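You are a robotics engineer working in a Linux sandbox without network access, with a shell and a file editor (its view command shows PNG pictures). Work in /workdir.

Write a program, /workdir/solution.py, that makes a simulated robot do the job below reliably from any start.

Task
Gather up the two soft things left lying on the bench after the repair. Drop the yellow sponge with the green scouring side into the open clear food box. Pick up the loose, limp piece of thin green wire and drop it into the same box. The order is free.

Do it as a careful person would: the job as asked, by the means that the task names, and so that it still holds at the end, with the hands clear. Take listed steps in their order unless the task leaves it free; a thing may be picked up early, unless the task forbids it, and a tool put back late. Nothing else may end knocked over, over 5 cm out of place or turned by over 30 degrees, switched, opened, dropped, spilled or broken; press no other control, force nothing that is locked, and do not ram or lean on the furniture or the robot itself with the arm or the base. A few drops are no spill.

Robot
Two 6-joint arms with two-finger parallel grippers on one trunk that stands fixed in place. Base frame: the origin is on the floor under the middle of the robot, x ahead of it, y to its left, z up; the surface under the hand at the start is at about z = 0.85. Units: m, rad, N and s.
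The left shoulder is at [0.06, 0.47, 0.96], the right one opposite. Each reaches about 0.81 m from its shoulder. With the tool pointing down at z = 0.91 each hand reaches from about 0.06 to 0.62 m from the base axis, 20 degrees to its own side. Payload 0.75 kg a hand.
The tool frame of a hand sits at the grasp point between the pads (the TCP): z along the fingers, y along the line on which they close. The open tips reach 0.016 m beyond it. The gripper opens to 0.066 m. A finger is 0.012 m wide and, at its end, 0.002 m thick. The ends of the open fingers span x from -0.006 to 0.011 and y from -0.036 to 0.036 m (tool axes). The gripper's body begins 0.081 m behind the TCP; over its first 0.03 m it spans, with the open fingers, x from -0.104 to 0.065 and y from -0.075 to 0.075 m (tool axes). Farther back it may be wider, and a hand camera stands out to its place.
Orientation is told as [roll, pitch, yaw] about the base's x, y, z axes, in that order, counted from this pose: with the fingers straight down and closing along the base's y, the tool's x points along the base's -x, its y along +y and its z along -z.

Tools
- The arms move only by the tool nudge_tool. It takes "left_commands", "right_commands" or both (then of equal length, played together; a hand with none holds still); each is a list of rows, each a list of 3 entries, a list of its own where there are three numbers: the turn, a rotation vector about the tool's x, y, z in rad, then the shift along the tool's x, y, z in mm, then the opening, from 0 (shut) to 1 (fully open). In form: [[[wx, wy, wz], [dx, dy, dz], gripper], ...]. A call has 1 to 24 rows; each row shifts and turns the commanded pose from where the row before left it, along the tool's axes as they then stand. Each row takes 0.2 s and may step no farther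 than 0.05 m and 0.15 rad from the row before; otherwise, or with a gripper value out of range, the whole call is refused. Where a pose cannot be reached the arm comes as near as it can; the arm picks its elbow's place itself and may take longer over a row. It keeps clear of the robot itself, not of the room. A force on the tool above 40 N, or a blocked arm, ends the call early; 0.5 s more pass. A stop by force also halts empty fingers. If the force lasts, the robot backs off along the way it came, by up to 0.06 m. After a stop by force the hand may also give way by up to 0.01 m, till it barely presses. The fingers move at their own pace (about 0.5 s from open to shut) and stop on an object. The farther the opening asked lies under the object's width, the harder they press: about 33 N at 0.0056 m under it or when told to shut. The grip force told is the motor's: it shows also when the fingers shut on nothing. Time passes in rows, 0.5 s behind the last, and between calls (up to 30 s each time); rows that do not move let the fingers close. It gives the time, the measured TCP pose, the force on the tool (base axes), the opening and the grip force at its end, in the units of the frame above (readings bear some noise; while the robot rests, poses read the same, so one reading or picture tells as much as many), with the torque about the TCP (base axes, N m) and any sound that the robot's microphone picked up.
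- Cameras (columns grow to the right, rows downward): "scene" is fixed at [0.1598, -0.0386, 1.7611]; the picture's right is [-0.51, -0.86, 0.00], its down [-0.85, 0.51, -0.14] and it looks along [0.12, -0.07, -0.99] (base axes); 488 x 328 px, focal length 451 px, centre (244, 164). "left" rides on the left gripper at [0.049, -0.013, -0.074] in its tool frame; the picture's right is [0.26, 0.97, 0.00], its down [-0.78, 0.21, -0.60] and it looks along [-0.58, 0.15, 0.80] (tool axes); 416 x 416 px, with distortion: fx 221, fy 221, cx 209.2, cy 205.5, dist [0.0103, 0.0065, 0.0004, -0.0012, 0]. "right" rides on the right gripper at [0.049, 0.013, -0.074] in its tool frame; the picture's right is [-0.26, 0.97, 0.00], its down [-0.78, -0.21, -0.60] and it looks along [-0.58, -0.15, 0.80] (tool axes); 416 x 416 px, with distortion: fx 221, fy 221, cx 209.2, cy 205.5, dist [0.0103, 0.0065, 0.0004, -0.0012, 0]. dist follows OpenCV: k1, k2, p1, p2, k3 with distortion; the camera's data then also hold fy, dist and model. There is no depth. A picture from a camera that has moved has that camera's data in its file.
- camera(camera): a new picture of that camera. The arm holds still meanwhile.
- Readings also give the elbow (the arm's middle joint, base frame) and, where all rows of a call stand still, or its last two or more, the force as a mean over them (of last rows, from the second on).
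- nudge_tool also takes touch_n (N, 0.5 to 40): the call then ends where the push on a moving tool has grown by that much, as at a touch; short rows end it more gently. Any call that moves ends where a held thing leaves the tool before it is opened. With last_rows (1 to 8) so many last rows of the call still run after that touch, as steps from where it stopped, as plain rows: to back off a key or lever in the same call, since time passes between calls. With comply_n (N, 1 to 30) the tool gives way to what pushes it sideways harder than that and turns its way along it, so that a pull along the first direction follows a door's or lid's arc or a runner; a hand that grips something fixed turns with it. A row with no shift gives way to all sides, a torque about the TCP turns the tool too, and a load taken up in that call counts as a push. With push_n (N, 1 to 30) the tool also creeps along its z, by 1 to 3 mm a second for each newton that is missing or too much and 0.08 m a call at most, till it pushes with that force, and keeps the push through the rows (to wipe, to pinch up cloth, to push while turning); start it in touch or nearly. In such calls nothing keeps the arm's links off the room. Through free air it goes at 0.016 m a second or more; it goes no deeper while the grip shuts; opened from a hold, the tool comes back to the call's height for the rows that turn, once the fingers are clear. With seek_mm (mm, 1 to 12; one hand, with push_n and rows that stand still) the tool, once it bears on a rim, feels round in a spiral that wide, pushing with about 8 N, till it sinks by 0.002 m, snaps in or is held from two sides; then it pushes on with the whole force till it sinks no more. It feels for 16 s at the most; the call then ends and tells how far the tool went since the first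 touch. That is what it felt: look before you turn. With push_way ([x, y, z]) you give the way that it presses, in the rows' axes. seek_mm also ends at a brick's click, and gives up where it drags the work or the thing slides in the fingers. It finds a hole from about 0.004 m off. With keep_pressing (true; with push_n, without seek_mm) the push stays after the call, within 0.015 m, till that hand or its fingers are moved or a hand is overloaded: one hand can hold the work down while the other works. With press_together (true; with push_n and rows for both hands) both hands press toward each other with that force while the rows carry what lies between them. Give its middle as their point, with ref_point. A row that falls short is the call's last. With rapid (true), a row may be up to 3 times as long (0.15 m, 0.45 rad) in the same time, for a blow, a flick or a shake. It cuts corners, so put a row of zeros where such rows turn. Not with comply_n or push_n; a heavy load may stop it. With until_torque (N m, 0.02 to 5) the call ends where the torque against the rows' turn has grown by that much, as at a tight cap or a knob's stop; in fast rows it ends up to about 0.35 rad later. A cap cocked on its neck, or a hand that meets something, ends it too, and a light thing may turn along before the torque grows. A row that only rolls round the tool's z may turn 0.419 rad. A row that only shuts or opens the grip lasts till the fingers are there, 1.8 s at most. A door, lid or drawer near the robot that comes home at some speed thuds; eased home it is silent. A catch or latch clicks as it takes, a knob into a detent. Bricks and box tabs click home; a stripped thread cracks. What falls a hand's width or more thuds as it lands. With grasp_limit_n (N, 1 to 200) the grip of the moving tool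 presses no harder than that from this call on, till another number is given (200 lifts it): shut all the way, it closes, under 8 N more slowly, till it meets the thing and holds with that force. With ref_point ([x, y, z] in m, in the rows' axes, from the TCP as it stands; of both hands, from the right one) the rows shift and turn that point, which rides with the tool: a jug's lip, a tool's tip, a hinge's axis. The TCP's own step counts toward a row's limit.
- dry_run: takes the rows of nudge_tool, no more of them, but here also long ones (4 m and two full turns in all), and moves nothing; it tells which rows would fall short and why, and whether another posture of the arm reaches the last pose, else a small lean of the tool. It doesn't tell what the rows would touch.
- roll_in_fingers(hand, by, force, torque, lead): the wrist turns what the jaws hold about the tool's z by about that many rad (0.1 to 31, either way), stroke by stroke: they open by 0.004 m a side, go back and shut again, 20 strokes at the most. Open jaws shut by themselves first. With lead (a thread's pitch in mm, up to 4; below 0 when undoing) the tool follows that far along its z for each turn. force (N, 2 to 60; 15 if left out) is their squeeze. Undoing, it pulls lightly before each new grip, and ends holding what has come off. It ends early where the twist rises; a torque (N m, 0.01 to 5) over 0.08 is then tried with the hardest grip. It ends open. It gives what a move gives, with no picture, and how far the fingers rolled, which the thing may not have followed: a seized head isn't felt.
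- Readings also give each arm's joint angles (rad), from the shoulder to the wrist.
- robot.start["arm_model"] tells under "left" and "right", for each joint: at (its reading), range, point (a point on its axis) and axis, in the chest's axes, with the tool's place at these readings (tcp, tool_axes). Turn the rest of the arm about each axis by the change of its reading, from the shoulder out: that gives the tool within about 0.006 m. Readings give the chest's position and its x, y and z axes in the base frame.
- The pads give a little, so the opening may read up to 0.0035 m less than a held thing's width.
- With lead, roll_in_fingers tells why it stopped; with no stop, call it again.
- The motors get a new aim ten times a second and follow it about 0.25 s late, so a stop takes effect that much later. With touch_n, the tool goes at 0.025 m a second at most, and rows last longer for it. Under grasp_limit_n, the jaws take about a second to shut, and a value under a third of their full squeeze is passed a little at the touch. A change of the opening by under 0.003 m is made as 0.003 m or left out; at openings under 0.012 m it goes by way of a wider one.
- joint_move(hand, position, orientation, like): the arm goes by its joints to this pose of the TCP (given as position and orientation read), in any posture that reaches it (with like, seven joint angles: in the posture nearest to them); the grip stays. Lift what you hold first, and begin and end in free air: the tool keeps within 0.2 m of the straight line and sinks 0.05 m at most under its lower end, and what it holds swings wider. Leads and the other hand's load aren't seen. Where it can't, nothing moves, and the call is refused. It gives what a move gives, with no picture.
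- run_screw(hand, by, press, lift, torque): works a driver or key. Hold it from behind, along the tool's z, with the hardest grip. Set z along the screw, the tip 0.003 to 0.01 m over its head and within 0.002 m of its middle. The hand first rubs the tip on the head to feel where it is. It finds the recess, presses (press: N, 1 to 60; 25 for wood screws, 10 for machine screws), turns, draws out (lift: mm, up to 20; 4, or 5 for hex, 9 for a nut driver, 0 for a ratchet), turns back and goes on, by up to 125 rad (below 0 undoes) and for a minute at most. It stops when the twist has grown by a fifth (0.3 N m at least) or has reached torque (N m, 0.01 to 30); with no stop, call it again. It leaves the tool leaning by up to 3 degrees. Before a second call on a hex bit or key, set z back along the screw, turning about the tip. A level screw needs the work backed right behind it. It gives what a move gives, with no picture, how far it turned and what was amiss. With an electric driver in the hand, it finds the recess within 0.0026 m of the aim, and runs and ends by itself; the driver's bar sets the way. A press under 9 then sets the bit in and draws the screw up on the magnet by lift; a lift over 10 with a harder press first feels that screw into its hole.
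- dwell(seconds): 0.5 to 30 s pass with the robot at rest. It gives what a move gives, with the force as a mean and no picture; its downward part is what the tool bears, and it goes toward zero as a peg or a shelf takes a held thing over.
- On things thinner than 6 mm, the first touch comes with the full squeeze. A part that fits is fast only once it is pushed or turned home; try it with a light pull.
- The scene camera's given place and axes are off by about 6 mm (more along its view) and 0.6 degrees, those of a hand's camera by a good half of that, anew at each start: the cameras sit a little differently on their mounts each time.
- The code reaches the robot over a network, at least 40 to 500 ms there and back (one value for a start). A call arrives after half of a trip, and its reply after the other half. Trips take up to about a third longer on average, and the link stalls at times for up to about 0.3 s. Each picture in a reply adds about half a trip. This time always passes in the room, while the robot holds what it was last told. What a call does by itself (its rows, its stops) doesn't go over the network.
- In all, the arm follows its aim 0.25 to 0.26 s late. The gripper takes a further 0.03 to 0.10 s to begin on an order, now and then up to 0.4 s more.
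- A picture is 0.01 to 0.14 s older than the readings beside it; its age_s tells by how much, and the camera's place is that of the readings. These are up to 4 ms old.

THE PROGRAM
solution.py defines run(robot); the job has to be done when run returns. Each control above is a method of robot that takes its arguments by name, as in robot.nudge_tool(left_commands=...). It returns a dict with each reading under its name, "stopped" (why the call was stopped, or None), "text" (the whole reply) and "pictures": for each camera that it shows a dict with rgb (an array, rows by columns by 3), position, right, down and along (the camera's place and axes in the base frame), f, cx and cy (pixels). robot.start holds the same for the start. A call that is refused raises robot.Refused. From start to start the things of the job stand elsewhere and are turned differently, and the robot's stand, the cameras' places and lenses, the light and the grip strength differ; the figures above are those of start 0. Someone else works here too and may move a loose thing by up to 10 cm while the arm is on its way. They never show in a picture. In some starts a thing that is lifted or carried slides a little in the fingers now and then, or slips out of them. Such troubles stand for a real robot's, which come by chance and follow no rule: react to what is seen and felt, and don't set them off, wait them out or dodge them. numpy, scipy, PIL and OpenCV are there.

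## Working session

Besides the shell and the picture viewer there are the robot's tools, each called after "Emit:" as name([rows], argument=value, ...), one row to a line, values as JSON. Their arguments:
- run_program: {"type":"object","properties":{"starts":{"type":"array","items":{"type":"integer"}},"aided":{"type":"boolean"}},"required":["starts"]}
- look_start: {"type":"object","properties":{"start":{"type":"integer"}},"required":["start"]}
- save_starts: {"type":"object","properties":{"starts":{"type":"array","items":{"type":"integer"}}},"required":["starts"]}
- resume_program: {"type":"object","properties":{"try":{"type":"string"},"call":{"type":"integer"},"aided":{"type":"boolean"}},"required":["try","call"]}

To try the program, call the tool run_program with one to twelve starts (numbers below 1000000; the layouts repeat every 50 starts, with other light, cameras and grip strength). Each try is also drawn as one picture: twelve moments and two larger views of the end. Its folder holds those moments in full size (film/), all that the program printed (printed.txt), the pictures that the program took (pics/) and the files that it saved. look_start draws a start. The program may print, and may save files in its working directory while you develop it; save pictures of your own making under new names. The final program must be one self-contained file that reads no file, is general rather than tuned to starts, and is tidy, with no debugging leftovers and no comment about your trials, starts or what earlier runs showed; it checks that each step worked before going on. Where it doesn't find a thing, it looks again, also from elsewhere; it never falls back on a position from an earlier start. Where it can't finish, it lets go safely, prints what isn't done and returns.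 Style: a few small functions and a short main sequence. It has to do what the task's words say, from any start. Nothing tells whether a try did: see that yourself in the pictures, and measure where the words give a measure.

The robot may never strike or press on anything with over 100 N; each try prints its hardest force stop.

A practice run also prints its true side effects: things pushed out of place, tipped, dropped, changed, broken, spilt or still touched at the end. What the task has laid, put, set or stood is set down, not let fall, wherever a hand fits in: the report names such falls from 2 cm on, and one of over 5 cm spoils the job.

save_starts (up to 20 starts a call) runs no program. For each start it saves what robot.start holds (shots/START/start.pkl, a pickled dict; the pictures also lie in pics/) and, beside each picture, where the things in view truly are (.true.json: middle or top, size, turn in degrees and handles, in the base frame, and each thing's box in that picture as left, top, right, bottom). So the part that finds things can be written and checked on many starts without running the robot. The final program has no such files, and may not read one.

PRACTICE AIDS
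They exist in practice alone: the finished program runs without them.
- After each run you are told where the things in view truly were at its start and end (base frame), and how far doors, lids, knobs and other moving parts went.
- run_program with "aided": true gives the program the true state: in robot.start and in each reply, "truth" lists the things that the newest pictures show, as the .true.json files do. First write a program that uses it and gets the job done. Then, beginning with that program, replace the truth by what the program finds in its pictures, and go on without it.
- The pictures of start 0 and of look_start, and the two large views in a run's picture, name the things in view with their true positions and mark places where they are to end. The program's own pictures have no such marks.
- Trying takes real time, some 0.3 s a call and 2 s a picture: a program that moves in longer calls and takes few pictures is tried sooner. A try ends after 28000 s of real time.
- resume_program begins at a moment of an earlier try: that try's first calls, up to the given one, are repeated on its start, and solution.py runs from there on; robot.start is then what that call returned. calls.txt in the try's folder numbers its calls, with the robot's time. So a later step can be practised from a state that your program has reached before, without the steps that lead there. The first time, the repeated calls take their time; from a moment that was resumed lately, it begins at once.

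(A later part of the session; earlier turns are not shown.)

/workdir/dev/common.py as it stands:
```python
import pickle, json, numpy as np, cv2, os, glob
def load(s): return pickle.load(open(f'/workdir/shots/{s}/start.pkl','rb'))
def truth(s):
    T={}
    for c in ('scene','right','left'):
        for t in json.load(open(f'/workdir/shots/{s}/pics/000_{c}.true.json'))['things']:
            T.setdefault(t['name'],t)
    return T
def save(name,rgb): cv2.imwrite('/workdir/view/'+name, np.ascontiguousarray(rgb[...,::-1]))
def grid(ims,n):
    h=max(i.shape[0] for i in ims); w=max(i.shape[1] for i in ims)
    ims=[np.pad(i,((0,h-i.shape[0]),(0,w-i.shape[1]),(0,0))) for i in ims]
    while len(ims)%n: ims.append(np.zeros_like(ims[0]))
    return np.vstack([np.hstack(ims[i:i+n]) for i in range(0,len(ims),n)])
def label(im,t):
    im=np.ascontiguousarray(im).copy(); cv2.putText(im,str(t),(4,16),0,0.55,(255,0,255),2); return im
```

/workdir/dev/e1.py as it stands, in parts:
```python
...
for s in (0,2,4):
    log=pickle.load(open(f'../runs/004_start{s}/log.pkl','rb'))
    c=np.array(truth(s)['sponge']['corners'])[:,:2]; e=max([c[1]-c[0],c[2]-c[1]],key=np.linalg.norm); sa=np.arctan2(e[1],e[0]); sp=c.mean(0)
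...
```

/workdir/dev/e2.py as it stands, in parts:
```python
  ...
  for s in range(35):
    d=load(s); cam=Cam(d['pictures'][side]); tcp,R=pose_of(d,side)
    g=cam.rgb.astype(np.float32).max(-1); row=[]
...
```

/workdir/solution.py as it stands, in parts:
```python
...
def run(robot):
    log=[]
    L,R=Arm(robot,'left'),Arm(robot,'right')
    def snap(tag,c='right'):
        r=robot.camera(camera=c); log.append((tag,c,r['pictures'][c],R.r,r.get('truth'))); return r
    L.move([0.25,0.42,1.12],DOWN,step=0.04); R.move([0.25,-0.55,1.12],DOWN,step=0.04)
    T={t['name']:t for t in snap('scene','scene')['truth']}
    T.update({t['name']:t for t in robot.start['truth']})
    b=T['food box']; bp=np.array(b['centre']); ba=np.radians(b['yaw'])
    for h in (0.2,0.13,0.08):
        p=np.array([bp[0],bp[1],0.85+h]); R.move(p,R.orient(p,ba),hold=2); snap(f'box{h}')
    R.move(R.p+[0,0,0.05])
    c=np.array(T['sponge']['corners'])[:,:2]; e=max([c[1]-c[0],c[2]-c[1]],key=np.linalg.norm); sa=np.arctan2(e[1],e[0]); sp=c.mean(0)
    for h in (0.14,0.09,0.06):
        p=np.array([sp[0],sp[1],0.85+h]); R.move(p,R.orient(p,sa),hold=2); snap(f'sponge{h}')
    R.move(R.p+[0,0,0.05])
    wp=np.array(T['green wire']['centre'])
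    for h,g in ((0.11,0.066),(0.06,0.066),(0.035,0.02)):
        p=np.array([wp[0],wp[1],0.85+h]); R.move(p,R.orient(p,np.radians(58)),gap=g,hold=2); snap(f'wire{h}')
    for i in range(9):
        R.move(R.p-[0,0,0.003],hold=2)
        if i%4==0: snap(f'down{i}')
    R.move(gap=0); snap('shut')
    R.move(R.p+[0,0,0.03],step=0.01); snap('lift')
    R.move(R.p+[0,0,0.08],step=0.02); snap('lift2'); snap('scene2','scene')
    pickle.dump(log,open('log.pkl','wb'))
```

View /workdir/view/a.png

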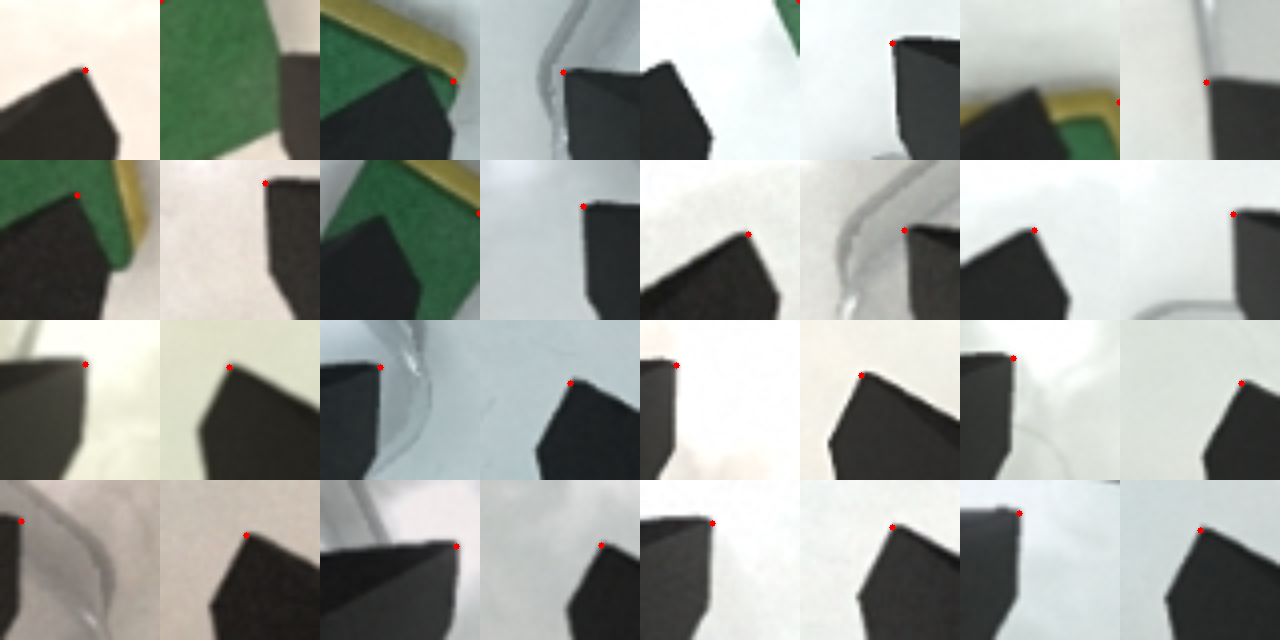

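```bash
cd /workdir/dev; cat > e3.py <<'E'
from common import *; from geo import *
W={20:[0.513,-0.118,0.851],24:[0.513,-0.268,0.851],32:[0.563,-0.218,0.851]}
rows=[]
for s in (20,24,32,19,9,10,30,13,6,16):
    cam=Cam(load(s)['pictures']['scene']); c=truth(s).get('green wire',{}).get('centre') or W[s]
    u,v=np.round(cam.px(np.array(c))).astype(int)
    rgb=cam.rgb.astype(np.float32); g=rgb.mean(-1); img=rgb/np.median(rgb[g>0.75*np.percentile(g,90)],0)
    back=cv2.morphologyEx(img,cv2.MORPH_CLOSE,np.ones((5,5))); drop=(back-img)/(back+1e-3)
    tint=cv2.GaussianBlur(img[...,1]-img[...,0],(0,0),0.8); tint=tint-cv2.medianBlur(tint,5)*0-cv2.GaussianBlur(tint,(0,0),4)
    cut=lambda a: cv2.resize(np.pad(a,[(40,40),(40,40)]+[(0,0)]*(a.ndim-2))[v:v+80,u:u+80],None,fx=2,fy=2,interpolation=cv2.INTER_NEAREST)
    gr=lambda a,k: np.dstack([np.clip(a*k,0,255).astype(np.uint8)]*3)
    rows.append(np.vstack([label(cut(cam.rgb),s),gr(cut(drop[...,0]),255/0.4),gr(cut(tint),255/0.06)]))
save('a.png',np.hstack(rows))
E
python3 e3.py
```

```text
(no output)
```

View /workdir/view/a.png

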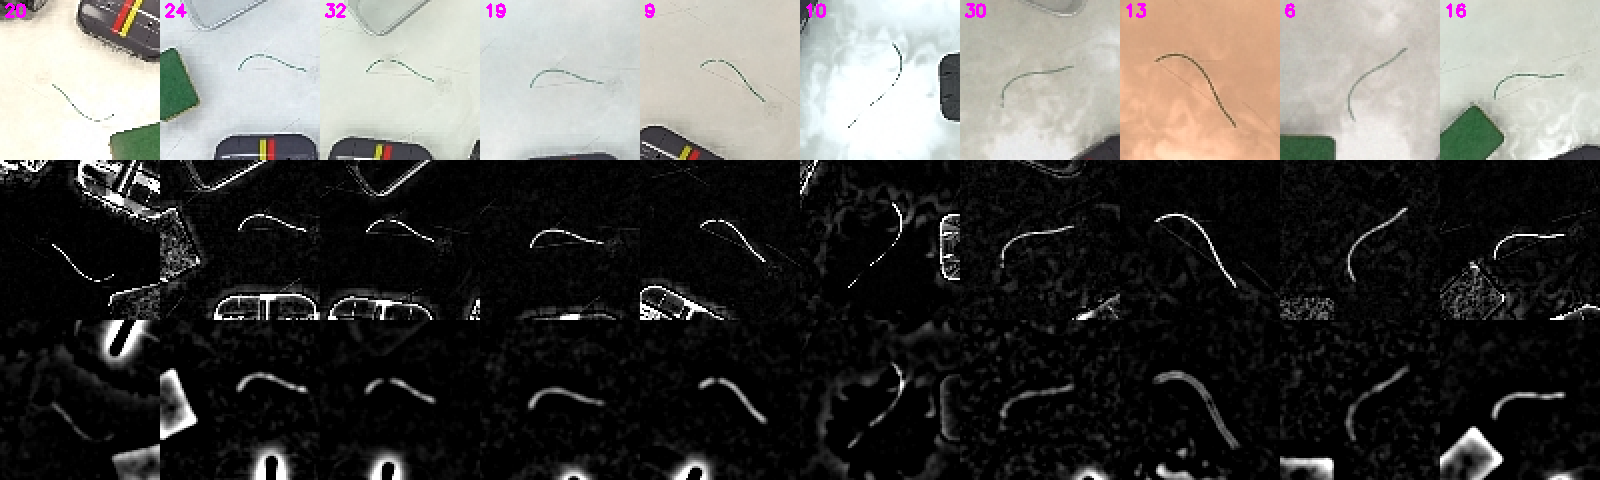

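```bash
cd /workdir/dev; cat > p1.py <<'E'
"""Gathers the green wire and the sponge from the bench into the clear food box.

The scene camera tells roughly where things are; the camera of the working hand
guides the last centimetres. After each drop the box is inspected from above, and
whatever is not in it yet is looked for and fetched again.
"""
from collections import namedtuple

import cv2
import numpy as np
from scipy.optimize import least_squares
from scipy.signal import fftconvolve
from scipy.spatial.transform import Rotation

BENCH = 0.85
WORK_AREA = np.array([[0.18, -0.68], [0.74, 0.40]])
BOX_SIZE, BOX_CORNER = np.array([0.162, 0.090, 0.060]), 0.024
SPONGE_SIZES = np.array([[0.090, 0.060, 0.032], [0.090, 0.032, 0.060], [0.060, 0.032, 0.090]])
SPONGE_CORNER = 0.007
WIRE_LENGTH = 0.115

UP = np.array([0.0, 0.0, 1.0])
LEVEL = Rotation.identity()

# top: middle of the upper face; tilt: how far the hand's readings are turned off
# the truth there; score: how well the outline matched.
Solid = namedtuple("Solid", "top yaw size tilt score")


# ---------------------------------------------------------------- geometry

def norm(vectors):
    return np.linalg.norm(vectors, axis=-1)


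def wrap(angle, period=2 * np.pi):
    return (angle + period / 2) % period - period / 2


def turn(yaw):
    return Rotation.from_rotvec(yaw * UP)


def local(solid, points):
    """Points in the solid's own axes, counted from the middle of its top."""
    return turn(-solid.yaw).apply(points - solid.top)


def outside(points, size, corner):
    """Signed distance of points from a centred, rounded rectangle."""
    beyond = np.abs(points[..., :2]) - size[:2] / 2 + corner
    return norm(np.maximum(beyond, 0)) + np.minimum(beyond.max(-1), 0) - corner


def outline(size, corner, spacing=0.004):
    """Points along a centred, rounded rectangle, and their outward normals."""
    angles = np.linspace(0, 2 * np.pi, 40, endpoint=False) + np.pi / 40
    normals = np.c_[np.cos(angles), np.sin(angles), 0 * angles]
    ring = np.sign(normals) * (size / 2 - corner) + corner * normals
    ring = np.vstack([ring, ring[:1]])
    way = np.r_[0, np.cumsum(norm(np.diff(ring, axis=0)))]
    stops = np.arange(0, way[-1], spacing)
    points = np.array([np.interp(stops, way, column) for column in ring.T]).T
    normals = np.cross(np.roll(points, -1, 0) - np.roll(points, 1, 0), UP)
    return points, normals / norm(normals)[:, None]


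def direction(points):
    """Yaw of the line that fits the points best."""
    axis = np.linalg.svd(points[:, :2] - points[:, :2].mean(0), full_matrices=False)[2][0]
    return np.arctan2(axis[1], axis[0])


def on_work_area(point):
    return np.all(point[:2] > WORK_AREA[0]) and np.all(point[:2] < WORK_AREA[1])


# ---------------------------------------------------------------- seeing

class View:
    """A picture, balanced so that the bench is white, with its camera's geometry.

    A hand camera's view has the TCP as its pivot: its true axes are turned about
    that point by a tilt that the readings do not show.
    """

    def __init__(self, picture, pivot=None):
        rgb = np.asarray(picture["rgb"], np.float32)
        grey = rgb.mean(-1)
        self.rgb = rgb / np.median(rgb[grey >= 0.7 * np.percentile(grey, 92)], axis=0).clip(1)
        self.grey = self.rgb.mean(-1)
        self.origin = np.array(picture["position"], float)
        self.axes = np.array([picture["right"], picture["down"], picture["along"]], float)
        self.focal = picture["f"]
        self.matrix = np.array([[self.focal, 0, picture["cx"] - 0.5],
                                [0, picture.get("fy", self.focal), picture["cy"] - 0.5], [0, 0, 1]])
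        self.distortion = np.array(picture.get("dist", np.zeros(5)), float)
        self.on_hand = pivot is not None
        self.pivot = pivot if self.on_hand else self.origin

    def eye(self, tilt):
        return self.pivot + tilt.apply(self.origin - self.pivot)

    def pixels(self, points, tilt=LEVEL):
        seen = (points.reshape(-1, 3) - self.eye(tilt)) @ tilt.apply(self.axes).T
        flat = (seen[:, :2] / seen[:, 2:].clip(1e-6)).clip(-3, 3)
        square = (flat ** 2).sum(1, keepdims=True)
        k1, k2, p1, p2, k3 = self.distortion
        flat = (flat * (1 + k1 * square + k2 * square ** 2 + k3 * square ** 3
                        + 2 * flat @ [[p2], [p1]]) + square * [p2, p1])
        return (flat @ self.matrix[:2, :2] + self.matrix[:2, 2]).reshape(*points.shape[:-1], 2)

    def rays(self, pixels):
        flat = cv2.undistortPoints(np.array(pixels, float).reshape(-1, 1, 2), self.matrix, self.distortion)
        return np.c_[flat[:, 0], np.ones(len(flat))] @ self.axes

    def on_plane(self, pixels, height, tilt=LEVEL):
        rays, eye = tilt.apply(self.rays(pixels)), self.eye(tilt)
        return eye + rays * (height - eye[2]) / np.minimum(rays[:, 2:], -1e-3)

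    def sample(self, image, points, tilt=LEVEL):
        """The image's values at a 2-D array of points; 0 outside the picture."""
        return cv2.remap(image, self.pixels(points, tilt).astype(np.float32), None, cv2.INTER_LINEAR)

    def pixel_size(self, point):
        return norm(point - self.origin) / self.focal


def square(width):
    return np.ones((int(width), int(width)), np.uint8)


def fit_solid(view, pixels, guess, corner, depth):
    """Fits an upright solid, from its top to `depth` below, to pixels of its silhouette.

    Returns it and each pixel's distance from the fitted silhouette, in pixels.
    """
    rays, pixel = view.rays(pixels), view.pixel_size(guess.top)
    levels = -np.linspace(0, depth, 9 if depth else 1)[:, None, None]
    slack = np.array([0.012, 0.05, 0.05]) if view.on_hand else np.array([0.003, 1e-4, 1e-4])

    def solid_at(x):
        return guess._replace(top=x[:3], yaw=x[5], tilt=Rotation.from_rotvec([x[3], x[4], 0]))

    def misfit(solid):
        eye = local(solid, view.eye(solid.tilt))
        ways = (turn(-solid.yaw) * solid.tilt).apply(rays)
        return outside(eye + ways * (levels - eye[2]) / ways[:, 2:], solid.size, corner).min(0) / pixel

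    def residuals(x):
        errors = misfit(solid_at(x))
        damped = errors / (1 + errors ** 2) ** 0.3
        return np.r_[damped * np.sqrt(80 / len(errors)), (x[2:5] - [BENCH + guess.size[2], 0, 0]) / slack]

    start = np.r_[guess.top, guess.tilt.as_rotvec()[:2], guess.yaw]
    solid = solid_at(least_squares(residuals, start, x_scale=[1, 1, 1, 10, 10, 10], max_nfev=30).x)
    return solid, np.abs(misfit(solid))


def sponge_mask(view):
    """Broad patches of the sponge's green or yellow."""
    red, green, blue = cv2.split(cv2.GaussianBlur(view.rgb, (0, 0), 0.7))
    coloured = (green - np.minimum(red, blue) > 0.22 * (green + 0.15)) & (green > 0.72 * red) & (green > blue)
    closed = cv2.morphologyEx(coloured.astype(np.uint8), cv2.MORPH_CLOSE, square(3))
    return cv2.morphologyEx(closed, cv2.MORPH_OPEN, square(11 if view.on_hand else 5))


def find_sponge(view):
    """The sponge, on whichever face it lies, or None."""
    mask = sponge_mask(view)
    black = ((view.grey < 0.33) & (cv2.dilate(mask, square(5)) == 0)).astype(np.uint8)
    hidden = cv2.dilate(black, square(9), borderValue=1)
    found = []
    for contour in cv2.findContours(mask, cv2.RETR_EXTERNAL, cv2.CHAIN_APPROX_NONE)[0]:
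        pixels = contour[:, 0]
        patch = view.on_plane(pixels, BENCH + SPONGE_SIZES[0, 2])
        middle, sides, _ = cv2.minAreaRect(patch[:, :2].astype(np.float32))
        edge = pixels[hidden[pixels[:, 1], pixels[:, 0]] == 0]
        if not (on_work_area(np.array(middle)) and min(sides) > 0.024 and 0.05 < max(sides) < 0.25
                and len(edge) > 0.35 * len(pixels)):
            continue
        edge = edge[::1 + len(edge) // 150]
        for size, trust in zip(SPONGE_SIZES, (1, 0.85, 0.7)):
            for yaw in direction(patch) + np.array([0, np.pi / 2]):
                guess = Solid(np.r_[middle, BENCH + size[2]], yaw, size, LEVEL, 0)
                sponge, errors = fit_solid(view, edge, guess, SPONGE_CORNER, size[2])
                oddness = np.hypot((sponge.top[2] - guess.top[2]) / 0.06, sponge.tilt.magnitude() / 0.4)
                found.append(sponge._replace(score=trust * np.exp(-errors ** 2 / 4).mean() / (1 + oddness ** 2)))
    best = max(found, key=lambda sponge: sponge.score, default=None)
    return best if best and best.score > 0.4 else None


def box_guesses(view, tilt, count=4, cell=0.003):
    """Likely places of the box: where a rim-shaped outline is darker inside than outside."""
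    xs, ys = (np.arange(low - 0.08, high + 0.08, cell) for low, high in WORK_AREA.T)
    grid = np.stack(np.meshgrid(xs, ys, [BENCH + BOX_SIZE[2]], indexing="ij"), -1)[:, :, 0]
    grey = view.sample(cv2.GaussianBlur(view.grey, (0, 0), 1.2 if view.on_hand else 0.5), grid, tilt)
    slope = np.array(np.gradient(cv2.GaussianBlur(grey, (0, 0), 0.8)))
    slope *= cv2.erode((grey > 0.55).astype(np.uint8), square(5)) / (np.hypot(*slope) + 0.01)
    points, normals = outline(BOX_SIZE, BOX_CORNER, cell)
    half, yaws, scores = int(0.1 / cell), np.arange(0, np.pi, np.pi / 30), []
    for yaw in yaws:
        stencil = np.zeros((2, 2 * half + 1, 2 * half + 1), np.float32)
        rows, columns = (half - np.round(turn(yaw).apply(points)[:, :2] / cell).astype(int)).T
        stencil[:, rows, columns] = turn(yaw).apply(normals)[:, :2].T
        scores.append(fftconvolve(slope, stencil, "same", axes=(1, 2)).sum(0))
    best, yaws = np.max(scores, 0), yaws[np.argmax(scores, 0)]
    peaks = np.argwhere(best == cv2.dilate(best, square(9)))
    peaks = sorted(map(tuple, peaks), key=lambda peak: -best[peak])[:count]
    return [Solid(grid[peak], yaws[peak], BOX_SIZE, tilt, 0) for peak in peaks]


def refine_box(view, box):
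    """Draws the rim onto the steps in brightness near it; scores the share of it that shows."""
    smooth = cv2.GaussianBlur(view.grey, (0, 0), 0.9 if view.on_hand else 0.5)
    free = cv2.erode(((smooth > 0.55) & (sponge_mask(view) == 0)).astype(np.float32), square(7), borderValue=0)
    points, normals = outline(BOX_SIZE, BOX_CORNER)
    pixel = view.pixel_size(box.top)
    for span in (0.012, 0.008, 0.005, 0.004):
        offsets = np.arange(-span - 2 * pixel, span + 2 * pixel, pixel / 2)
        across = points[:, None] + offsets[:, None] * normals[:, None]
        across = turn(box.yaw).apply(across.reshape(-1, 3)).reshape(across.shape) + box.top
        profiles = view.sample(smooth, across, box.tilt)
        steps = (profiles[:, 6:] - profiles[:, :-6]) * view.sample(free, across, box.tilt)[:, 3:-3]
        at = np.argmax(steps * np.exp(-0.5 * (offsets[3:-3] / span) ** 2), axis=1) + 3
        clear = steps.max(1) > 0.012
        if clear.sum() < 20:
            return box._replace(score=0)
        edge = view.pixels(across[np.arange(len(at)), at][clear], box.tilt)
        box, errors = fit_solid(view, edge, box, BOX_CORNER, 0)
    return box._replace(score=np.exp(-(errors * pixel / max(0.0012, 0.7 * pixel)) ** 2 / 2).sum() / len(points))


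def find_box(view, tilt=LEVEL, least=0.5):
    box = max((refine_box(view, guess) for guess in box_guesses(view, tilt)), key=lambda box: box.score)
    return box if box.score > least else None


def wire_strands(view):
    """Pixels of each thin green line on a bright ground, the most telling first."""
    rgb = cv2.GaussianBlur(view.rgb, (0, 0), 0.7) if view.on_hand else view.rgb
    ground = cv2.morphologyEx(rgb, cv2.MORPH_CLOSE, square(15 if view.on_hand else 5))
    ridge = 1 - rgb[..., 0] / ground[..., 0].clip(0.01)
    tint = rgb[..., 1] - rgb[..., 0]
    tint = cv2.GaussianBlur(tint, (0, 0), 0.7) - cv2.blur(cv2.morphologyEx(
        cv2.GaussianBlur(tint, (0, 0), 1.5), cv2.MORPH_OPEN, square(15)), (5, 5))
    line = (ridge > 0.12) & (tint > (0.04 if view.on_hand else 0.012)) & (ground[..., 0] > 0.45)
    line &= cv2.dilate(sponge_mask(view), square(5)) == 0
    count, labels = cv2.connectedComponents(cv2.dilate(line.astype(np.uint8), square(7 if view.on_hand else 5)))
    strands = [line & (labels == label) for label in range(1, count)]
    strands = sorted((s for s in strands if s.sum() >= 10), key=lambda s: -(ridge * tint)[s].sum())
    return [np.argwhere(strand)[:, ::-1] for strand in strands]


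def find_wire(view, height=BENCH, tilt=LEVEL):
    """Points along the wire, taken to lie at that height, or None."""
    for pixels in wire_strands(view):
        points = view.on_plane(pixels, height, tilt)
        span = norm(np.ptp(points, axis=0))
        if on_work_area(points.mean(0)) and 0.35 * WIRE_LENGTH < span < 1.6 * WIRE_LENGTH:
            return points[np.unique(np.round(points / 0.002), axis=0, return_index=True)[1]]
    return None
E
cat > t1.py <<'E'
from common import *; from p1 import *; import time,sys
def yawerr(a,b): return np.degrees(wrap(a-b,np.pi))
def sp_truth(t):
    c=np.array(t['corners'])[:,:2]; e=max([c[1]-c[0],c[2]-c[1]],key=np.linalg.norm); return np.r_[c.mean(0),t['top_z']],np.arctan2(e[1],e[0])
def fs(o,p,a): return 'None' if o is None else f"{np.round((o.top-p)*1000).astype(int)} {yawerr(o.yaw,a):.0f} t{np.round(np.degrees(o.tilt.as_rotvec()[:2]),1) if o.tilt.magnitude()>.002 else ''} h{o.size[2]*1000:.0f} s{o.score:.2f}"
if __name__=='__main__':
  for s in range(35):
    t0=time.time(); v=View(load(s)['pictures']['scene']); T=truth(s)
    sp=find_sponge(v); bs=sorted([refine_box(v,g) for g in box_guesses(v,LEVEL)],key=lambda b:-b.score); w=find_wire(v); b=T['food box']
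    other=[x.score for x in bs if norm(x.top-bs[0].top)>0.01]
    print(s,'S',fs(sp,*sp_truth(T['sponge'])),'| B',fs(bs[0],np.r_[b['centre'][:2],0.911],np.radians(b['yaw'])),np.round(other[:1],2),'| W',w is not None and (np.round((w.mean(0)-T.get('green wire',{'centre':0})['centre'])[:2]*1000),round(norm(np.ptp(w,axis=0))*1000)),f'{time.time()-t0:.1f}')
E
python3 t1.py
```

```text
0 S [-2  1 -4] 1 t h32 s0.74 | B [ 1  5 -4] -1 t h60 s0.57 [0.45] | W (array([-3.,  2.]), 109) 0.4
1 S [17 10 -5] -0 t h32 s0.87 | B [20 10 -5] -1 t h60 s0.71 [0.6] | W (array([18., 11.]), 109) 0.4
2 S [11  5 -3] -0 t h32 s0.94 | B [ 6  5 -9] 1 t h60 s0.52 [0.47] | W (array([12.,  5.]), 109) 0.3
3 S [ 3 10 -2] 0 t h32 s0.95 | B [5 9 0] -1 t h60 s0.82 [0.57] | W (array([2., 7.]), 110) 0.3
4 S [ 7 -4 -2] -0 t h32 s0.95 | B [ 2 -3 -9] 0 t h60 s0.59 [0.47] | W (array([ 7., -5.]), 110) 0.3
5 S [ 8  1 -4] -1 t h32 s0.93 | B [ 8  5 -4] 1 t h60 s0.71 [0.56] | W (array([8., 3.]), 108) 0.3
6 S [11  6 -4] 1 t h32 s0.61 | B [ 9 -1 -1] 0 t h60 s0.54 [0.52] | W (array([158., -65.]), 115) 0.3
7 S [ 9 -8 -4] -0 t h32 s0.88 | B [11 -9 -3] 0 t h60 s0.90 [0.72] | W (array([ 7., -9.]), 109) 0.3
8 S [ 8 -9 -3] -0 t h32 s0.94 | B [10 -4 -5] -1 t h60 s0.75 [0.69] | W (array([ 8., -9.]), 112) 0.3
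9 S [-9 16 -3] 1 t h32 s0.90 | B [ 263 -654   -2] -8 t h60 s0.69 [0.61] | W (array([139., -58.]), 124) 0.3
10 S [-4  5 -3] -0 t h32 s0.95 | B [-3 11 -5] -1 t h60 s0.63 [0.52] | W (array([212.,  94.]), 53) 0.3
11 S [-1 -1 -4] 0 t h32 s0.79 | B [ 4 -2 -6] 1 t h60 s0.65 [0.63] | W (array([ 212., -194.]), 124) 0.4
12 S [ 6  7 -4] -1 t h32 s0.68 | B [ 2  2 -2] -3 t h60 s0.68 [0.49] | W (array([250., 145.]), 85) 0.3
13 S [-4  0 -2] -0 t h32 s0.97 | B [  32 -332   -5] -11 t h60 s0.67 [0.63] | W (array([0., 1.]), 111) 0.3
14 S [-4  4 -2] -0 t h32 s0.96 | B [-2  9 -9] -1 t h60 s0.59 [0.5] | W (array([-6., -0.]), 110) 0.3
15 S [-9  5 -3] -1 t h32 s0.92 | B [-7  1 -1] -2 t h60 s0.60 [0.43] | W (array([-8.,  5.]), 111) 0.3
16 S [ 2  2 -4] -0 t h32 s0.87 | B [ 3  0 -2] 0 t h60 s0.78 [0.66] | W (array([126., -60.]), 84) 0.3
17 S [ -5 -18  29] -0 t h60 s0.76 | B [-7 -9 -6] 1 t h60 s0.75 [0.44] | W (array([ -4., -14.]), 111) 0.3
18 S [-3  4 -4] -0 t h32 s0.90 | B [  69 -311    0] -32 t h60 s0.55 [0.54] | W (array([-4.,  2.]), 110) 0.3
19 S [-4  4 -3] 1 t h32 s0.78 | B [-1  4  0] -1 t h60 s0.86 [0.67] | W (array([-5.,  5.]), 110) 0.3
20 S [27 -7  1] 87 t h32 s0.69 | B [ 1 -4  1] 0 t h60 s0.75 [0.62] | W (array([ 672., -301.]), 143) 0.4
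21 S [ 0 -6 -6] 1 t h32 s0.86 | B [ 3 -4 -1] 0 t h60 s0.64 [0.59] | W (array([ 2., -6.]), 110) 0.3
22 S [ 3 -6 -4] -0 t h32 s0.92 | B [ 2 -3 -8] -1 t h60 s0.55 [0.5] | W (array([ 4., -5.]), 110) 0.3
23 S [ 5 -4 -2] -1 t h32 s0.96 | B [ 9 -1 -2] -1 t h60 s0.70 [0.52] | W (array([ 6., -5.]), 110) 0.3
24 S [-6  3 -2] 2 t h32 s0.80 | B [ 0  3 -2] 1 t h60 s0.85 [0.7] | W (array([ 665., -285.]), 139) 0.3
25 S [-6  0 -2] -0 t h32 s0.96 | B [-6 -2 -1] -4 t h60 s0.64 [0.51] | W (array([-6.,  1.]), 111) 0.3
26 S [  1 -13  -5] -0 t h32 s0.92 | B [  1 -12  -3] -1 t h60 s0.59 [0.46] | W (array([ -1., -17.]), 108) 0.3
27 S [-2  1 -3] -1 t h32 s0.95 | B [-2  3 -4] -3 t h60 s0.51 [0.43] | W (array([ 125., -153.]), 103) 0.3
28 S [-4 -3 -4] 0 t h32 s0.90 | B [  15 -315   -1] -7 t h60 s0.61 [0.6] | W (array([232., 116.]), 120) 0.3
29 S [ 2  0 -5] 1 t h32 s0.89 | B [ 3  2 -4] 0 t h60 s0.62 [0.48] | W (array([4., 4.]), 109) 0.3
30 S [-10  -7  -5] -0 t h32 s0.81 | B [-14  -8  -5] -1 t h60 s0.71 [0.61] | W (array([ 165., -171.]), 129) 0.3
31 S [ 249 -306    0] 81 t h32 s0.99 | B [-11   8  -3] -1 t h60 s0.81 [0.65] | W (array([132., -72.]), 128) 0.4
32 S [-24   1  -2] 0 t h32 s0.86 | B [-14   5  -2] -0 t h60 s0.88 [0.62] | W (array([ 700., -297.]), 148) 0.3
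33 S [ 1 -5 -3] 1 t h32 s0.92 | B [0 0 0] 3 t h60 s0.68 [0.66] | W (array([-1., -1.]), 109) 0.3
34 S [ 3  6 -3] 0 t h32 s0.92 | B [ 4  4 -5] 0 t h60 s0.74 [0.56] | W (array([1., 7.]), 109) 0.3
```

```bash
cd /workdir/dev; cat > e4.py <<'E'
from t1 import *
ims=[]
def strip(v,b):
    pts,nr=outline(BOX_SIZE,BOX_CORNER,0.002); off=np.arange(-0.02,0.02,0.0007)
    a=pts[:,None]+off[:,None]*nr[:,None]; a=turn(b.yaw).apply(a.reshape(-1,3)).reshape(a.shape)+b.top
    g=v.sample(v.grey,a,b.tilt).T; return np.dstack([np.clip((g-0.6)/0.5*255,0,255).astype(np.uint8)]*3)
for s in (0,2,4,9,13,18,27,28,7,12,15,20):
    v=View(load(s)['pictures']['scene']); T=truth(s); b=T['food box']
    gs=box_guesses(v,LEVEL); g=min(gs,key=lambda g:norm(g.top[:2]-b['centre'][:2])); print(s,[x is g for x in gs].index(True),end='; ')
    ims.append(label(strip(v,g),s))
for s in (0,2,4):
    log=pickle.load(open(f'../runs/004_start{s}/log.pkl','rb')); b=truth(s)['food box']
    for t,c,p,r,T in log:
        if t.startswith('box'):
            v=View(p,np.array(r['right_position'])); f=find_box(v,least=0); print(s,t,fs(f,np.r_[b['centre'][:2],0.911],np.radians(b['yaw'])))
            ims.append(label(strip(v,f),f'{s}{t}'))
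save('a.png',cv2.resize(grid([np.pad(i,((2,2),(2,2),(0,0))) for i in ims],3),None,fx=1.8,fy=1.8))
E
python3 e4.py
```

```text
0 0; 2 0; 4 0; 9 0; 13 0; 18 0; 27 0; 28 2; 7 0; 12 0; 15 0; 20 0; 0 box0.2 [46 -7  1] 2 t[  2.7 -10.5] h60 s0.63
0 box0.13 [13 -4  2] 1 t[ 3.3 -3.3] h60 s0.59
0 box0.08 [13 -4  0] 2 t[ 3.5 -2.8] h60 s0.54
2 box0.2 [ -3 -16   0] 1 t[-1.3 -0.5] h60 s0.38
2 box0.13 [-1 -6  2] 0 t[ 1.5 -1.1] h60 s0.57
2 box0.08 [ 0 -4  2] -0 t[ 1.7 -0.6] h60 s0.50
4 box0.2 [11 18  2] 0 t[ 3.6 -1.8] h60 s0.63
4 box0.13 [19 -3  1] 4 t[-4.1 -4.8] h60 s0.59
4 box0.08 [-5 13  3] -2 t[2.9 2.8] h60 s0.53
```

View /workdir/view/a.png

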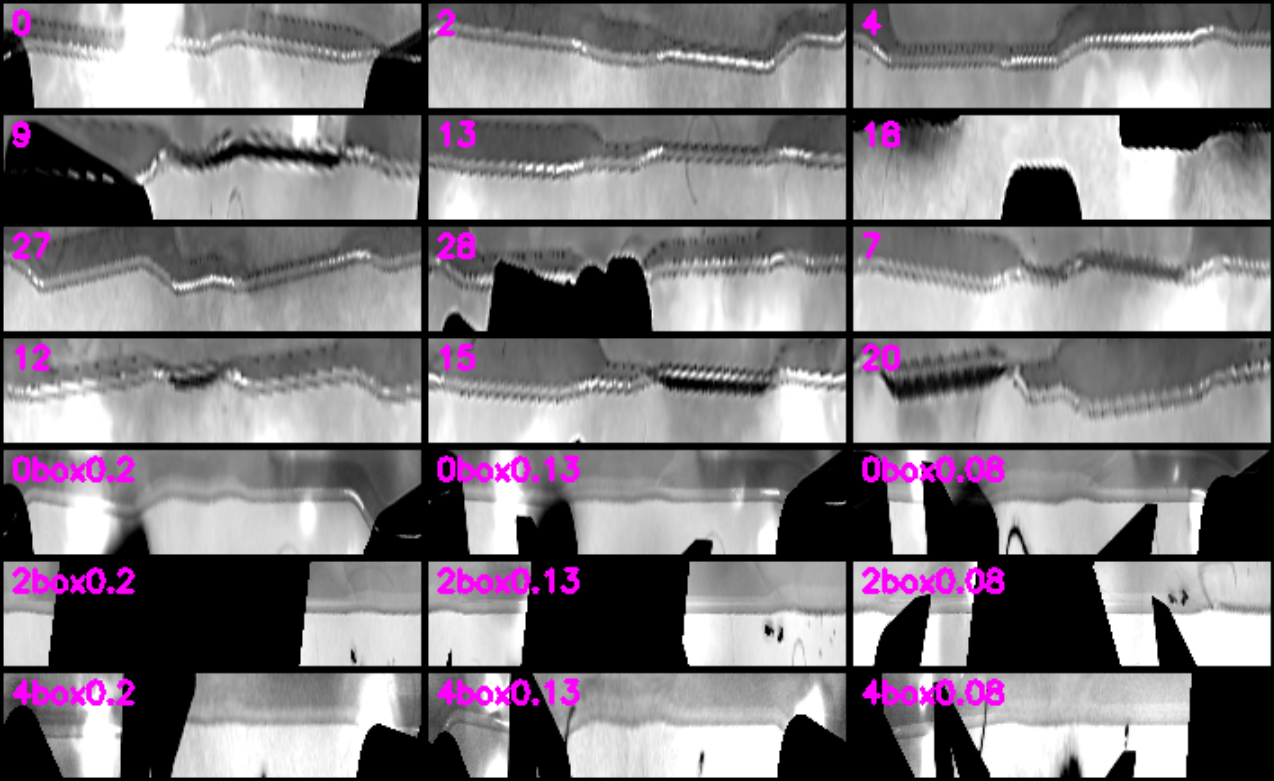

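```bash
cd /workdir/dev; cat > e5.py <<'E'
from t1 import *
ims=[]
def top(v,b,z):
    g=np.stack(np.meshgrid(np.arange(-.1,.1,.0005),np.arange(-.06,.06,.0005),[z]),-1)[:,:,0]
    a=turn(b.yaw).apply(g.reshape(-1,3)).reshape(g.shape)+b.top
    g=v.sample(v.grey,a,b.tilt); im=np.dstack([np.clip((g-0.6)/0.5*255,0,255).astype(np.uint8)]*3)
    for k in range(0,400,20): im[118:122,k]=(255,0,0)
    for k in range(0,240,20): im[k,198:202]=(255,0,0)
    return im
log=pickle.load(open(f'../runs/004_start0/log.pkl','rb'))
t,c,p,r,T=[l for l in log if l[0]=='box0.13'][0]; v=View(p,np.array(r['right_position'])); f=find_box(v,least=0)
ims+=[top(v,f,0),top(v,f,-0.059)]
v=View(load(3)['pictures']['scene']); f=find_box(v); ims+=[top(v,f,0),top(v,f,-0.059)]
save('a.png',grid(ims,2))
E
python3 e5.py
```

```text
(no output)
```

View /workdir/view/a.png

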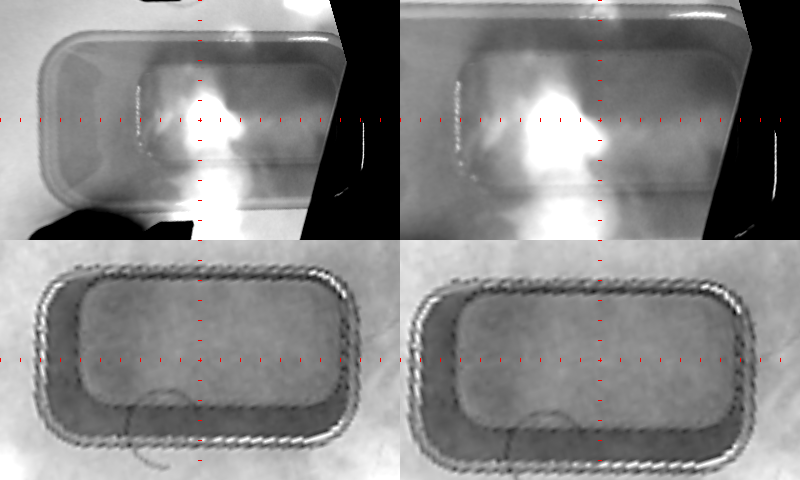

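```bash
cd /workdir/dev; python3 - <<'E'
s=open('p1.py').read()
def rep(a,b,new):
    global s
    i=s.index(a); j=s.index(b,i) if b else len(s); s=s[:i]+new+s[j:]
rep('BOX_SIZE, BOX','SPONGE_SIZES','BOX_SIZE = np.array([0.162, 0.090, 0.060])\nBOX_CORNER, BOX_TAPER = 0.026, 0.009\n')
rep('def fit_solid','    slack','''def fit_solid(view, pixels, guess, corner, taper=0.0):
    """Fits an upright solid, narrower by `taper` at its foot, to pixels of its silhouette.

    Returns it and each pixel's distance from the fitted silhouette, in pixels.
    """
    rays, pixel = view.rays(pixels), view.pixel_size(guess.top)
    depths = np.linspace(0, 1, 9)[:, None, None]
''')
rep('        return outside(eye +','    def residuals','''        cuts = eye - ways * (depths * solid.size[2] + eye[2]) / ways[:, 2:]
        return (outside(cuts, solid.size, corner) + taper * depths[..., 0]).min(0) / pixel

''')
s=s.replace("SPONGE_CORNER, size[2])","SPONGE_CORNER)")
s=s.replace("""        if not (on_work_area(np.array(middle)) and min(sides) > 0.024 and 0.05 < max(sides) < 0.25
                and len(edge) > 0.35 * len(pixels)):""","""        filled = mask[cv2.drawContours(0 * mask, [contour], 0, 1, cv2.FILLED) > 0].mean()
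        if not (on_work_area(np.array(middle)) and min(sides) > 0.024 and 0.05 < max(sides) < 0.25
                and filled > 0.93 and len(edge) > 0.35 * len(pixels)):""")
s=s.replace("""            for yaw in direction(patch) + np.array([0, np.pi / 2]):""","""            for yaw in np.radians(angle) + np.array([0, np.pi / 2]):""").replace("middle, sides, _ =","middle, sides, angle =")
rep('def box_guesses','def find_box','''def without_glints(view):
    opened = cv2.morphologyEx(view.grey, cv2.MORPH_OPEN, square(3))
    return cv2.GaussianBlur(opened, (0, 0), 0.9 if view.on_hand else 0.6)


def box_guesses(view, tilt, count=6, cell=0.003):
    """Likely places of the box: where a rim-shaped outline is darker inside than outside."""
    xs, ys = (np.arange(low - 0.08, high + 0.08, cell) for low, high in WORK_AREA.T)
    grid = np.stack(np.meshgrid(xs, ys, [BENCH + BOX_SIZE[2]], indexing="ij"), -1)[:, :, 0]
    grey = view.sample(without_glints(view), grid, tilt)
    slope = np.array(np.gradient(cv2.GaussianBlur(grey, (0, 0), 0.8)))
    slope *= cv2.erode((grey > 0.55).astype(np.uint8), square(7))
    slope -= [cv2.GaussianBlur(part, (0, 0), 3) for part in slope]
    slope /= np.hypot(*slope) + 0.015
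    points, normals = outline(BOX_SIZE, BOX_CORNER, cell)
    half, yaws, scores = int(0.1 / cell), np.arange(0, np.pi, np.pi / 36), []
    for yaw in yaws:
        stencil = np.zeros((2, 2 * half + 1, 2 * half + 1), np.float32)
        rows, columns = (half - np.round(turn(yaw).apply(points)[:, :2] / cell).astype(int)).T
        stencil[:, rows, columns] = turn(yaw).apply(normals)[:, :2].T
        scores.append(fftconvolve(slope, stencil, "same", axes=(1, 2)).sum(0))
    best, yaws = np.max(scores, 0), yaws[np.argmax(scores, 0)]
    peaks = np.argwhere(best == cv2.dilate(best, square(7)))
    peaks = sorted(map(tuple, peaks), key=lambda peak: -best[peak])[:count]
    return [Solid(grid[peak], yaws[peak], BOX_SIZE, tilt, 0) for peak in peaks]


def box_silhouette(view, box):
    """The box's silhouette as points in the plane of its rim, and their outward normals."""
    rim, normals = outline(BOX_SIZE, BOX_CORNER)
    eye = local(box, view.eye(box.tilt))
    foot = rim - BOX_TAPER * normals - BOX_SIZE[2] * UP
    foot = eye + (foot - eye) * eye[2] / (eye[2] + BOX_SIZE[2])
    points = np.where(((foot - rim) * normals).sum(1, keepdims=True) > 0, foot, rim)
    return turn(box.yaw).apply(points) + box.top, turn(box.yaw).apply(normals)


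def refine_box(view, box):
    """Draws the box's silhouette onto the steps in brightness near it, and scores the match.

    The clear plastic darkens the white bench and lightens the dark floor beyond its edge.
    """
    smooth = without_glints(view)
    clean = (sponge_mask(view) == 0) & (cv2.morphologyEx(smooth, cv2.MORPH_GRADIENT, square(3)) < 0.2)
    polarity = sum(sign * cv2.erode((clean & ground).astype(np.float32), square(5), borderValue=0)
                   for sign, ground in ((1, smooth > 0.58), (-1, (smooth > 0.2) & (smooth < 0.55))))

    def steps_at(offsets):
        points, normals = box_silhouette(view, box)
        across = points[:, None] + offsets[:, None] * normals[:, None]
        reach = np.maximum(1.5 * view.pixel_size(points), 0.0015)[:, None, None] * normals[:, None]
        far_in, inner, outer, far_out = (view.sample(smooth, across + k * reach, box.tilt) for k in (-3, -1, 1, 3))
        step = outer - inner - np.clip((far_out - outer + inner - far_in) / 4, -0.02, 0.02)
        return across, step * view.sample(polarity, across, box.tilt)

    for span in (0.012, 0.008, 0.005, 0.003, 0.003):
        offsets = np.arange(-span, span, 0.0005)
        across, steps = steps_at(offsets)
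        steps = (np.roll(steps, 1, 0) + steps + np.roll(steps, -1, 0)) / 3 * (steps != 0)
        edge = across[np.arange(len(across)), np.argmax(steps * np.exp(-(offsets / span) ** 2), axis=1)]
        edge = edge[steps.max(1) > 0.015]
        if len(edge) < 15:
            return box._replace(score=0)
        box = fit_solid(view, view.pixels(edge, box.tilt), box, BOX_CORNER, BOX_TAPER)[0]
    return box._replace(score=np.clip(steps_at(np.zeros(1))[1] / 0.05, -1, 1).mean())


''')
s=s.replace("least=0.5","least=0.35")
s=s.replace("""& (ground[..., 0] > 0.45)
""","""
    line &= cv2.morphologyEx((ground.min(-1) > 0.5).astype(np.uint8), cv2.MORPH_OPEN, square(9)) > 0
""").replace("else 0.012)) \n","else 0.012))\n")
open('p1.py','w').write(s)
E
python3 t1.py | cut -c1-150; python3 e4.py | tail -9
```

```text
0 S [-2  1 -4] 1 t h32 s0.74 | B [-1  4 -3] 0 t h60 s0.68 [0.55] | W (array([-3.,  2.]), 109) 0.6
1 S [17 10 -5] -0 t h32 s0.87 | B [18  9 -4] 0 t h60 s0.93 [0.53] | W (array([18., 11.]), 109) 0.5
2 S [11  5 -3] -0 t h32 s0.94 | B [11  5 -2] 0 t h60 s0.97 [0.54] | W (array([12.,  5.]), 109) 0.5
3 S [ 3 10 -2] 0 t h32 s0.95 | B [ 3  7 -1] -0 t h60 s0.58 [0.53] | W (array([2., 7.]), 110) 0.5
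4 S [ 7 -4 -2] -0 t h32 s0.95 | B [ 8 -3 -1] 0 t h60 s0.79 [0.36] | W (array([ 7., -5.]), 110) 0.5
5 S [ 8  1 -4] -1 t h32 s0.93 | B [ 7  2 -2] 0 t h60 s0.92 [0.51] | W (array([8., 3.]), 108) 0.5
6 S [11  6 -4] 1 t h32 s0.61 | B [ 9  0 -2] -1 t h60 s0.42 [0.41] | W (array([10.,  5.]), 110) 0.5
7 S [ 9 -8 -4] -0 t h32 s0.88 | B [  39 -356   -2] 8 t h60 s0.64 [0.61] | W (array([ 7., -9.]), 109) 0.5
8 S [ 8 -9 -3] -0 t h32 s0.94 | B [ 8 -7 -1] -0 t h60 s0.84 [0.59] | W (array([ 8., -9.]), 112) 0.5
9 S [-9 16 -3] 1 t h32 s0.90 | B [ 267 -632   -1] -8 t h60 s0.50 [0.48] | W (array([-5., 23.]), 109) 0.5
10 S [-4  5 -3] -0 t h32 s0.95 | B [-4  7 -2] -0 t h60 s0.70 [0.46] | W (array([-19., -16.]), 81) 0.5
11 S [-1 -1 -4] 0 t h32 s0.79 | B [ 1  0 -4] 0 t h60 s0.99 [0.59] | W (array([ 212., -195.]), 117) 0.6
12 S [ 6  7 -4] -1 t h32 s0.68 | B [ 2  3 -1] 1 t h60 s0.73 [0.56] | W (array([ 219., -186.]), 147) 0.5
13 S [-4  0 -2] -0 t h32 s0.97 | B [1 1 0] -1 t h60 s0.83 [0.58] | W (array([0., 1.]), 111) 0.5
14 S [-4  4 -2] -0 t h32 s0.96 | B [-3  3 -2] -0 t h60 s0.85 [0.54] | W (array([-6., -0.]), 110) 0.5
15 S [-9  5 -3] -1 t h32 s0.92 | B [-6  4  0] 2 t h60 s0.23 [0.16] | W (array([-8.,  5.]), 111) 0.5
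16 S [ 2  2 -4] -0 t h32 s0.87 | B [  40 -372   -1] 72 t h60 s0.50 [0.4] | W (array([1., 3.]), 106) 0.5
17 S [ -5 -18  29] -0 t h60 s0.76 | B [ -4 -12   0] 0 t h60 s0.99 [0.52] | W (array([ -4., -14.]), 111) 0.5
18 S [-3  4 -4] -0 t h32 s0.90 | B [-1  3 -2] -1 t h60 s0.39 [0.38] | W (array([-4.,  2.]), 110) 0.5
19 S [-4  4 -3] 2 t h32 s0.78 | B [ -25 -428   -1] 27 t h60 s0.56 [0.53] | W (array([-5.,  5.]), 110) 0.5
20 S [ -7 -14   1] 87 t h32 s0.68 | B [ 5 -2 -1] 1 t h60 s0.58 [0.45] | W (array([ 686., -313.]), 143) 0.5
21 S [ 0 -6 -6] 1 t h32 s0.86 | B [ 3 -5 -2] -0 t h60 s0.77 [0.64] | W (array([ 2., -6.]), 110) 0.4
22 S [ 3 -6 -4] -0 t h32 s0.92 | B [ 4 -6 -3] 0 t h60 s0.99 [0.56] | W (array([ 4., -5.]), 110) 0.5
23 S [ 5 -4 -2] -1 t h32 s0.96 | B [ 7 -3  0] -1 t h60 s0.87 [0.62] | W (array([ 6., -5.]), 110) 0.5
24 S [-6  3 -2] 2 t h32 s0.80 | B [  70 -146    0] 85 t h60 s0.54 [0.36] | W (array([ 508., -213.]), 107) 0.5
25 S [-6  0 -2] -0 t h32 s0.96 | B [-7  3 -4] -0 t h60 s0.41 [0.3] | W (array([-6.,  1.]), 111) 0.5
26 S [  1 -13  -5] -0 t h32 s0.92 | B [  1 -15  -2] 1 t h60 s0.64 [0.53] | W (array([ -1., -17.]), 108) 0.5
27 S [-2  1 -3] -1 t h32 s0.95 | B [1 1 0] 0 t h60 s1.00 [0.56] | W (array([ 125., -156.]), 77) 0.5
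28 S [-4 -3 -4] 0 t h32 s0.90 | B [  14 -315   -1] -8 t h60 s0.53 [0.44] | W (array([-1., -0.]), 110) 0.5
29 S [ 2  0 -5] 1 t h32 s0.89 | B [ 2  0 -1] 1 t h60 s0.86 [0.48] | W (array([4., 4.]), 109) 0.5
30 S [-10  -7  -5] -0 t h32 s0.81 | B [-13  -7  -3] -0 t h60 s0.95 [0.51] | W (array([-12.,  -4.]), 109) 0.5
31 S [ 249 -306    0] 81 t h32 s0.99 | B [ 210 -507   -1] -35 t h60 s0.52 [0.43] | W (array([182., 100.]), 44) 0.6
32 S [-24   1  -2] 0 t h32 s0.86 | B [-18   3  -1] 1 t h60 s0.46 [0.28] | W (array([ 543., -216.]), 109) 0.5
33 S [ 1 -5 -3] 1 t h32 s0.92 | B [ 4 -3  0] 14 t h60 s0.54 [0.28] | W (array([-1., -1.]), 109) 0.5
34 S [ 3  6 -3] 0 t h32 s0.92 | B [ 1  4 -5] -1 t h60 s0.82 [0.48] | W (array([1., 7.]), 109) 0.5
0 0; 2 0; 4 0; 9 0; 13 0; 18 0; 27 0; 28 0; 7 0; 12 0; 15 0; 20 0; 0 box0.2 [30 -7  5] 1 t[ 2.4 -7.5] h60 s0.61
0 box0.13 [-4 -6 -2] 4 t[2.5 4.9] h60 s0.60
0 box0.08 [15 -4  1] 2 t[ 3.6 -3.9] h60 s0.56
2 box0.2 [ -3 -12   2] 1 t[-0.2 -0.7] h60 s0.39
2 box0.13 [-2 -6  3] 0 t[ 1.8 -0.9] h60 s0.63
2 box0.08 [ 0 -4  3] -0 t[ 1.8 -1.2] h60 s0.39
4 box0.2 [ 9 17 -1] 0 t[ 3.2 -1. ] h60 s0.60
4 box0.13 [ 8  8 -2] 1 t[ 0.1 -0.2] h60 s0.59
4 box0.08 [-5 13  3] -2 t[2.9 3.2] h60 s0.59
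```

```bash
cd /workdir/dev; cat > e6.py <<'E'
from t1 import *
ims=[]
for s in (7,16,19,15,25,3,32,33):
    p=load(s)['pictures']['scene']; v=View(p); bs=sorted([refine_box(v,g) for g in box_guesses(v,LEVEL)],key=lambda b:-b.score)
    im=np.dstack([np.clip((without_glints(v)-0.5)/0.6*255,0,255).astype(np.uint8)]*3)
    for k,b in enumerate(bs[:3]):
        for u in v.pixels(box_silhouette(v,b)[0][::2],b.tilt): 
            if 0<u[0]<487 and 0<u[1]<327: im[int(u[1]+.5),int(u[0]+.5)]=[(255,0,0),(0,200,0),(0,0,255)][k]
    ims.append(label(im,f'{s} '+' '.join(f'{b.score:.2f}' for b in bs[:3]))[0:,:])
save('a.png',grid(ims[:6],3))
E
python3 e6.py
```

```text
(no output)
```

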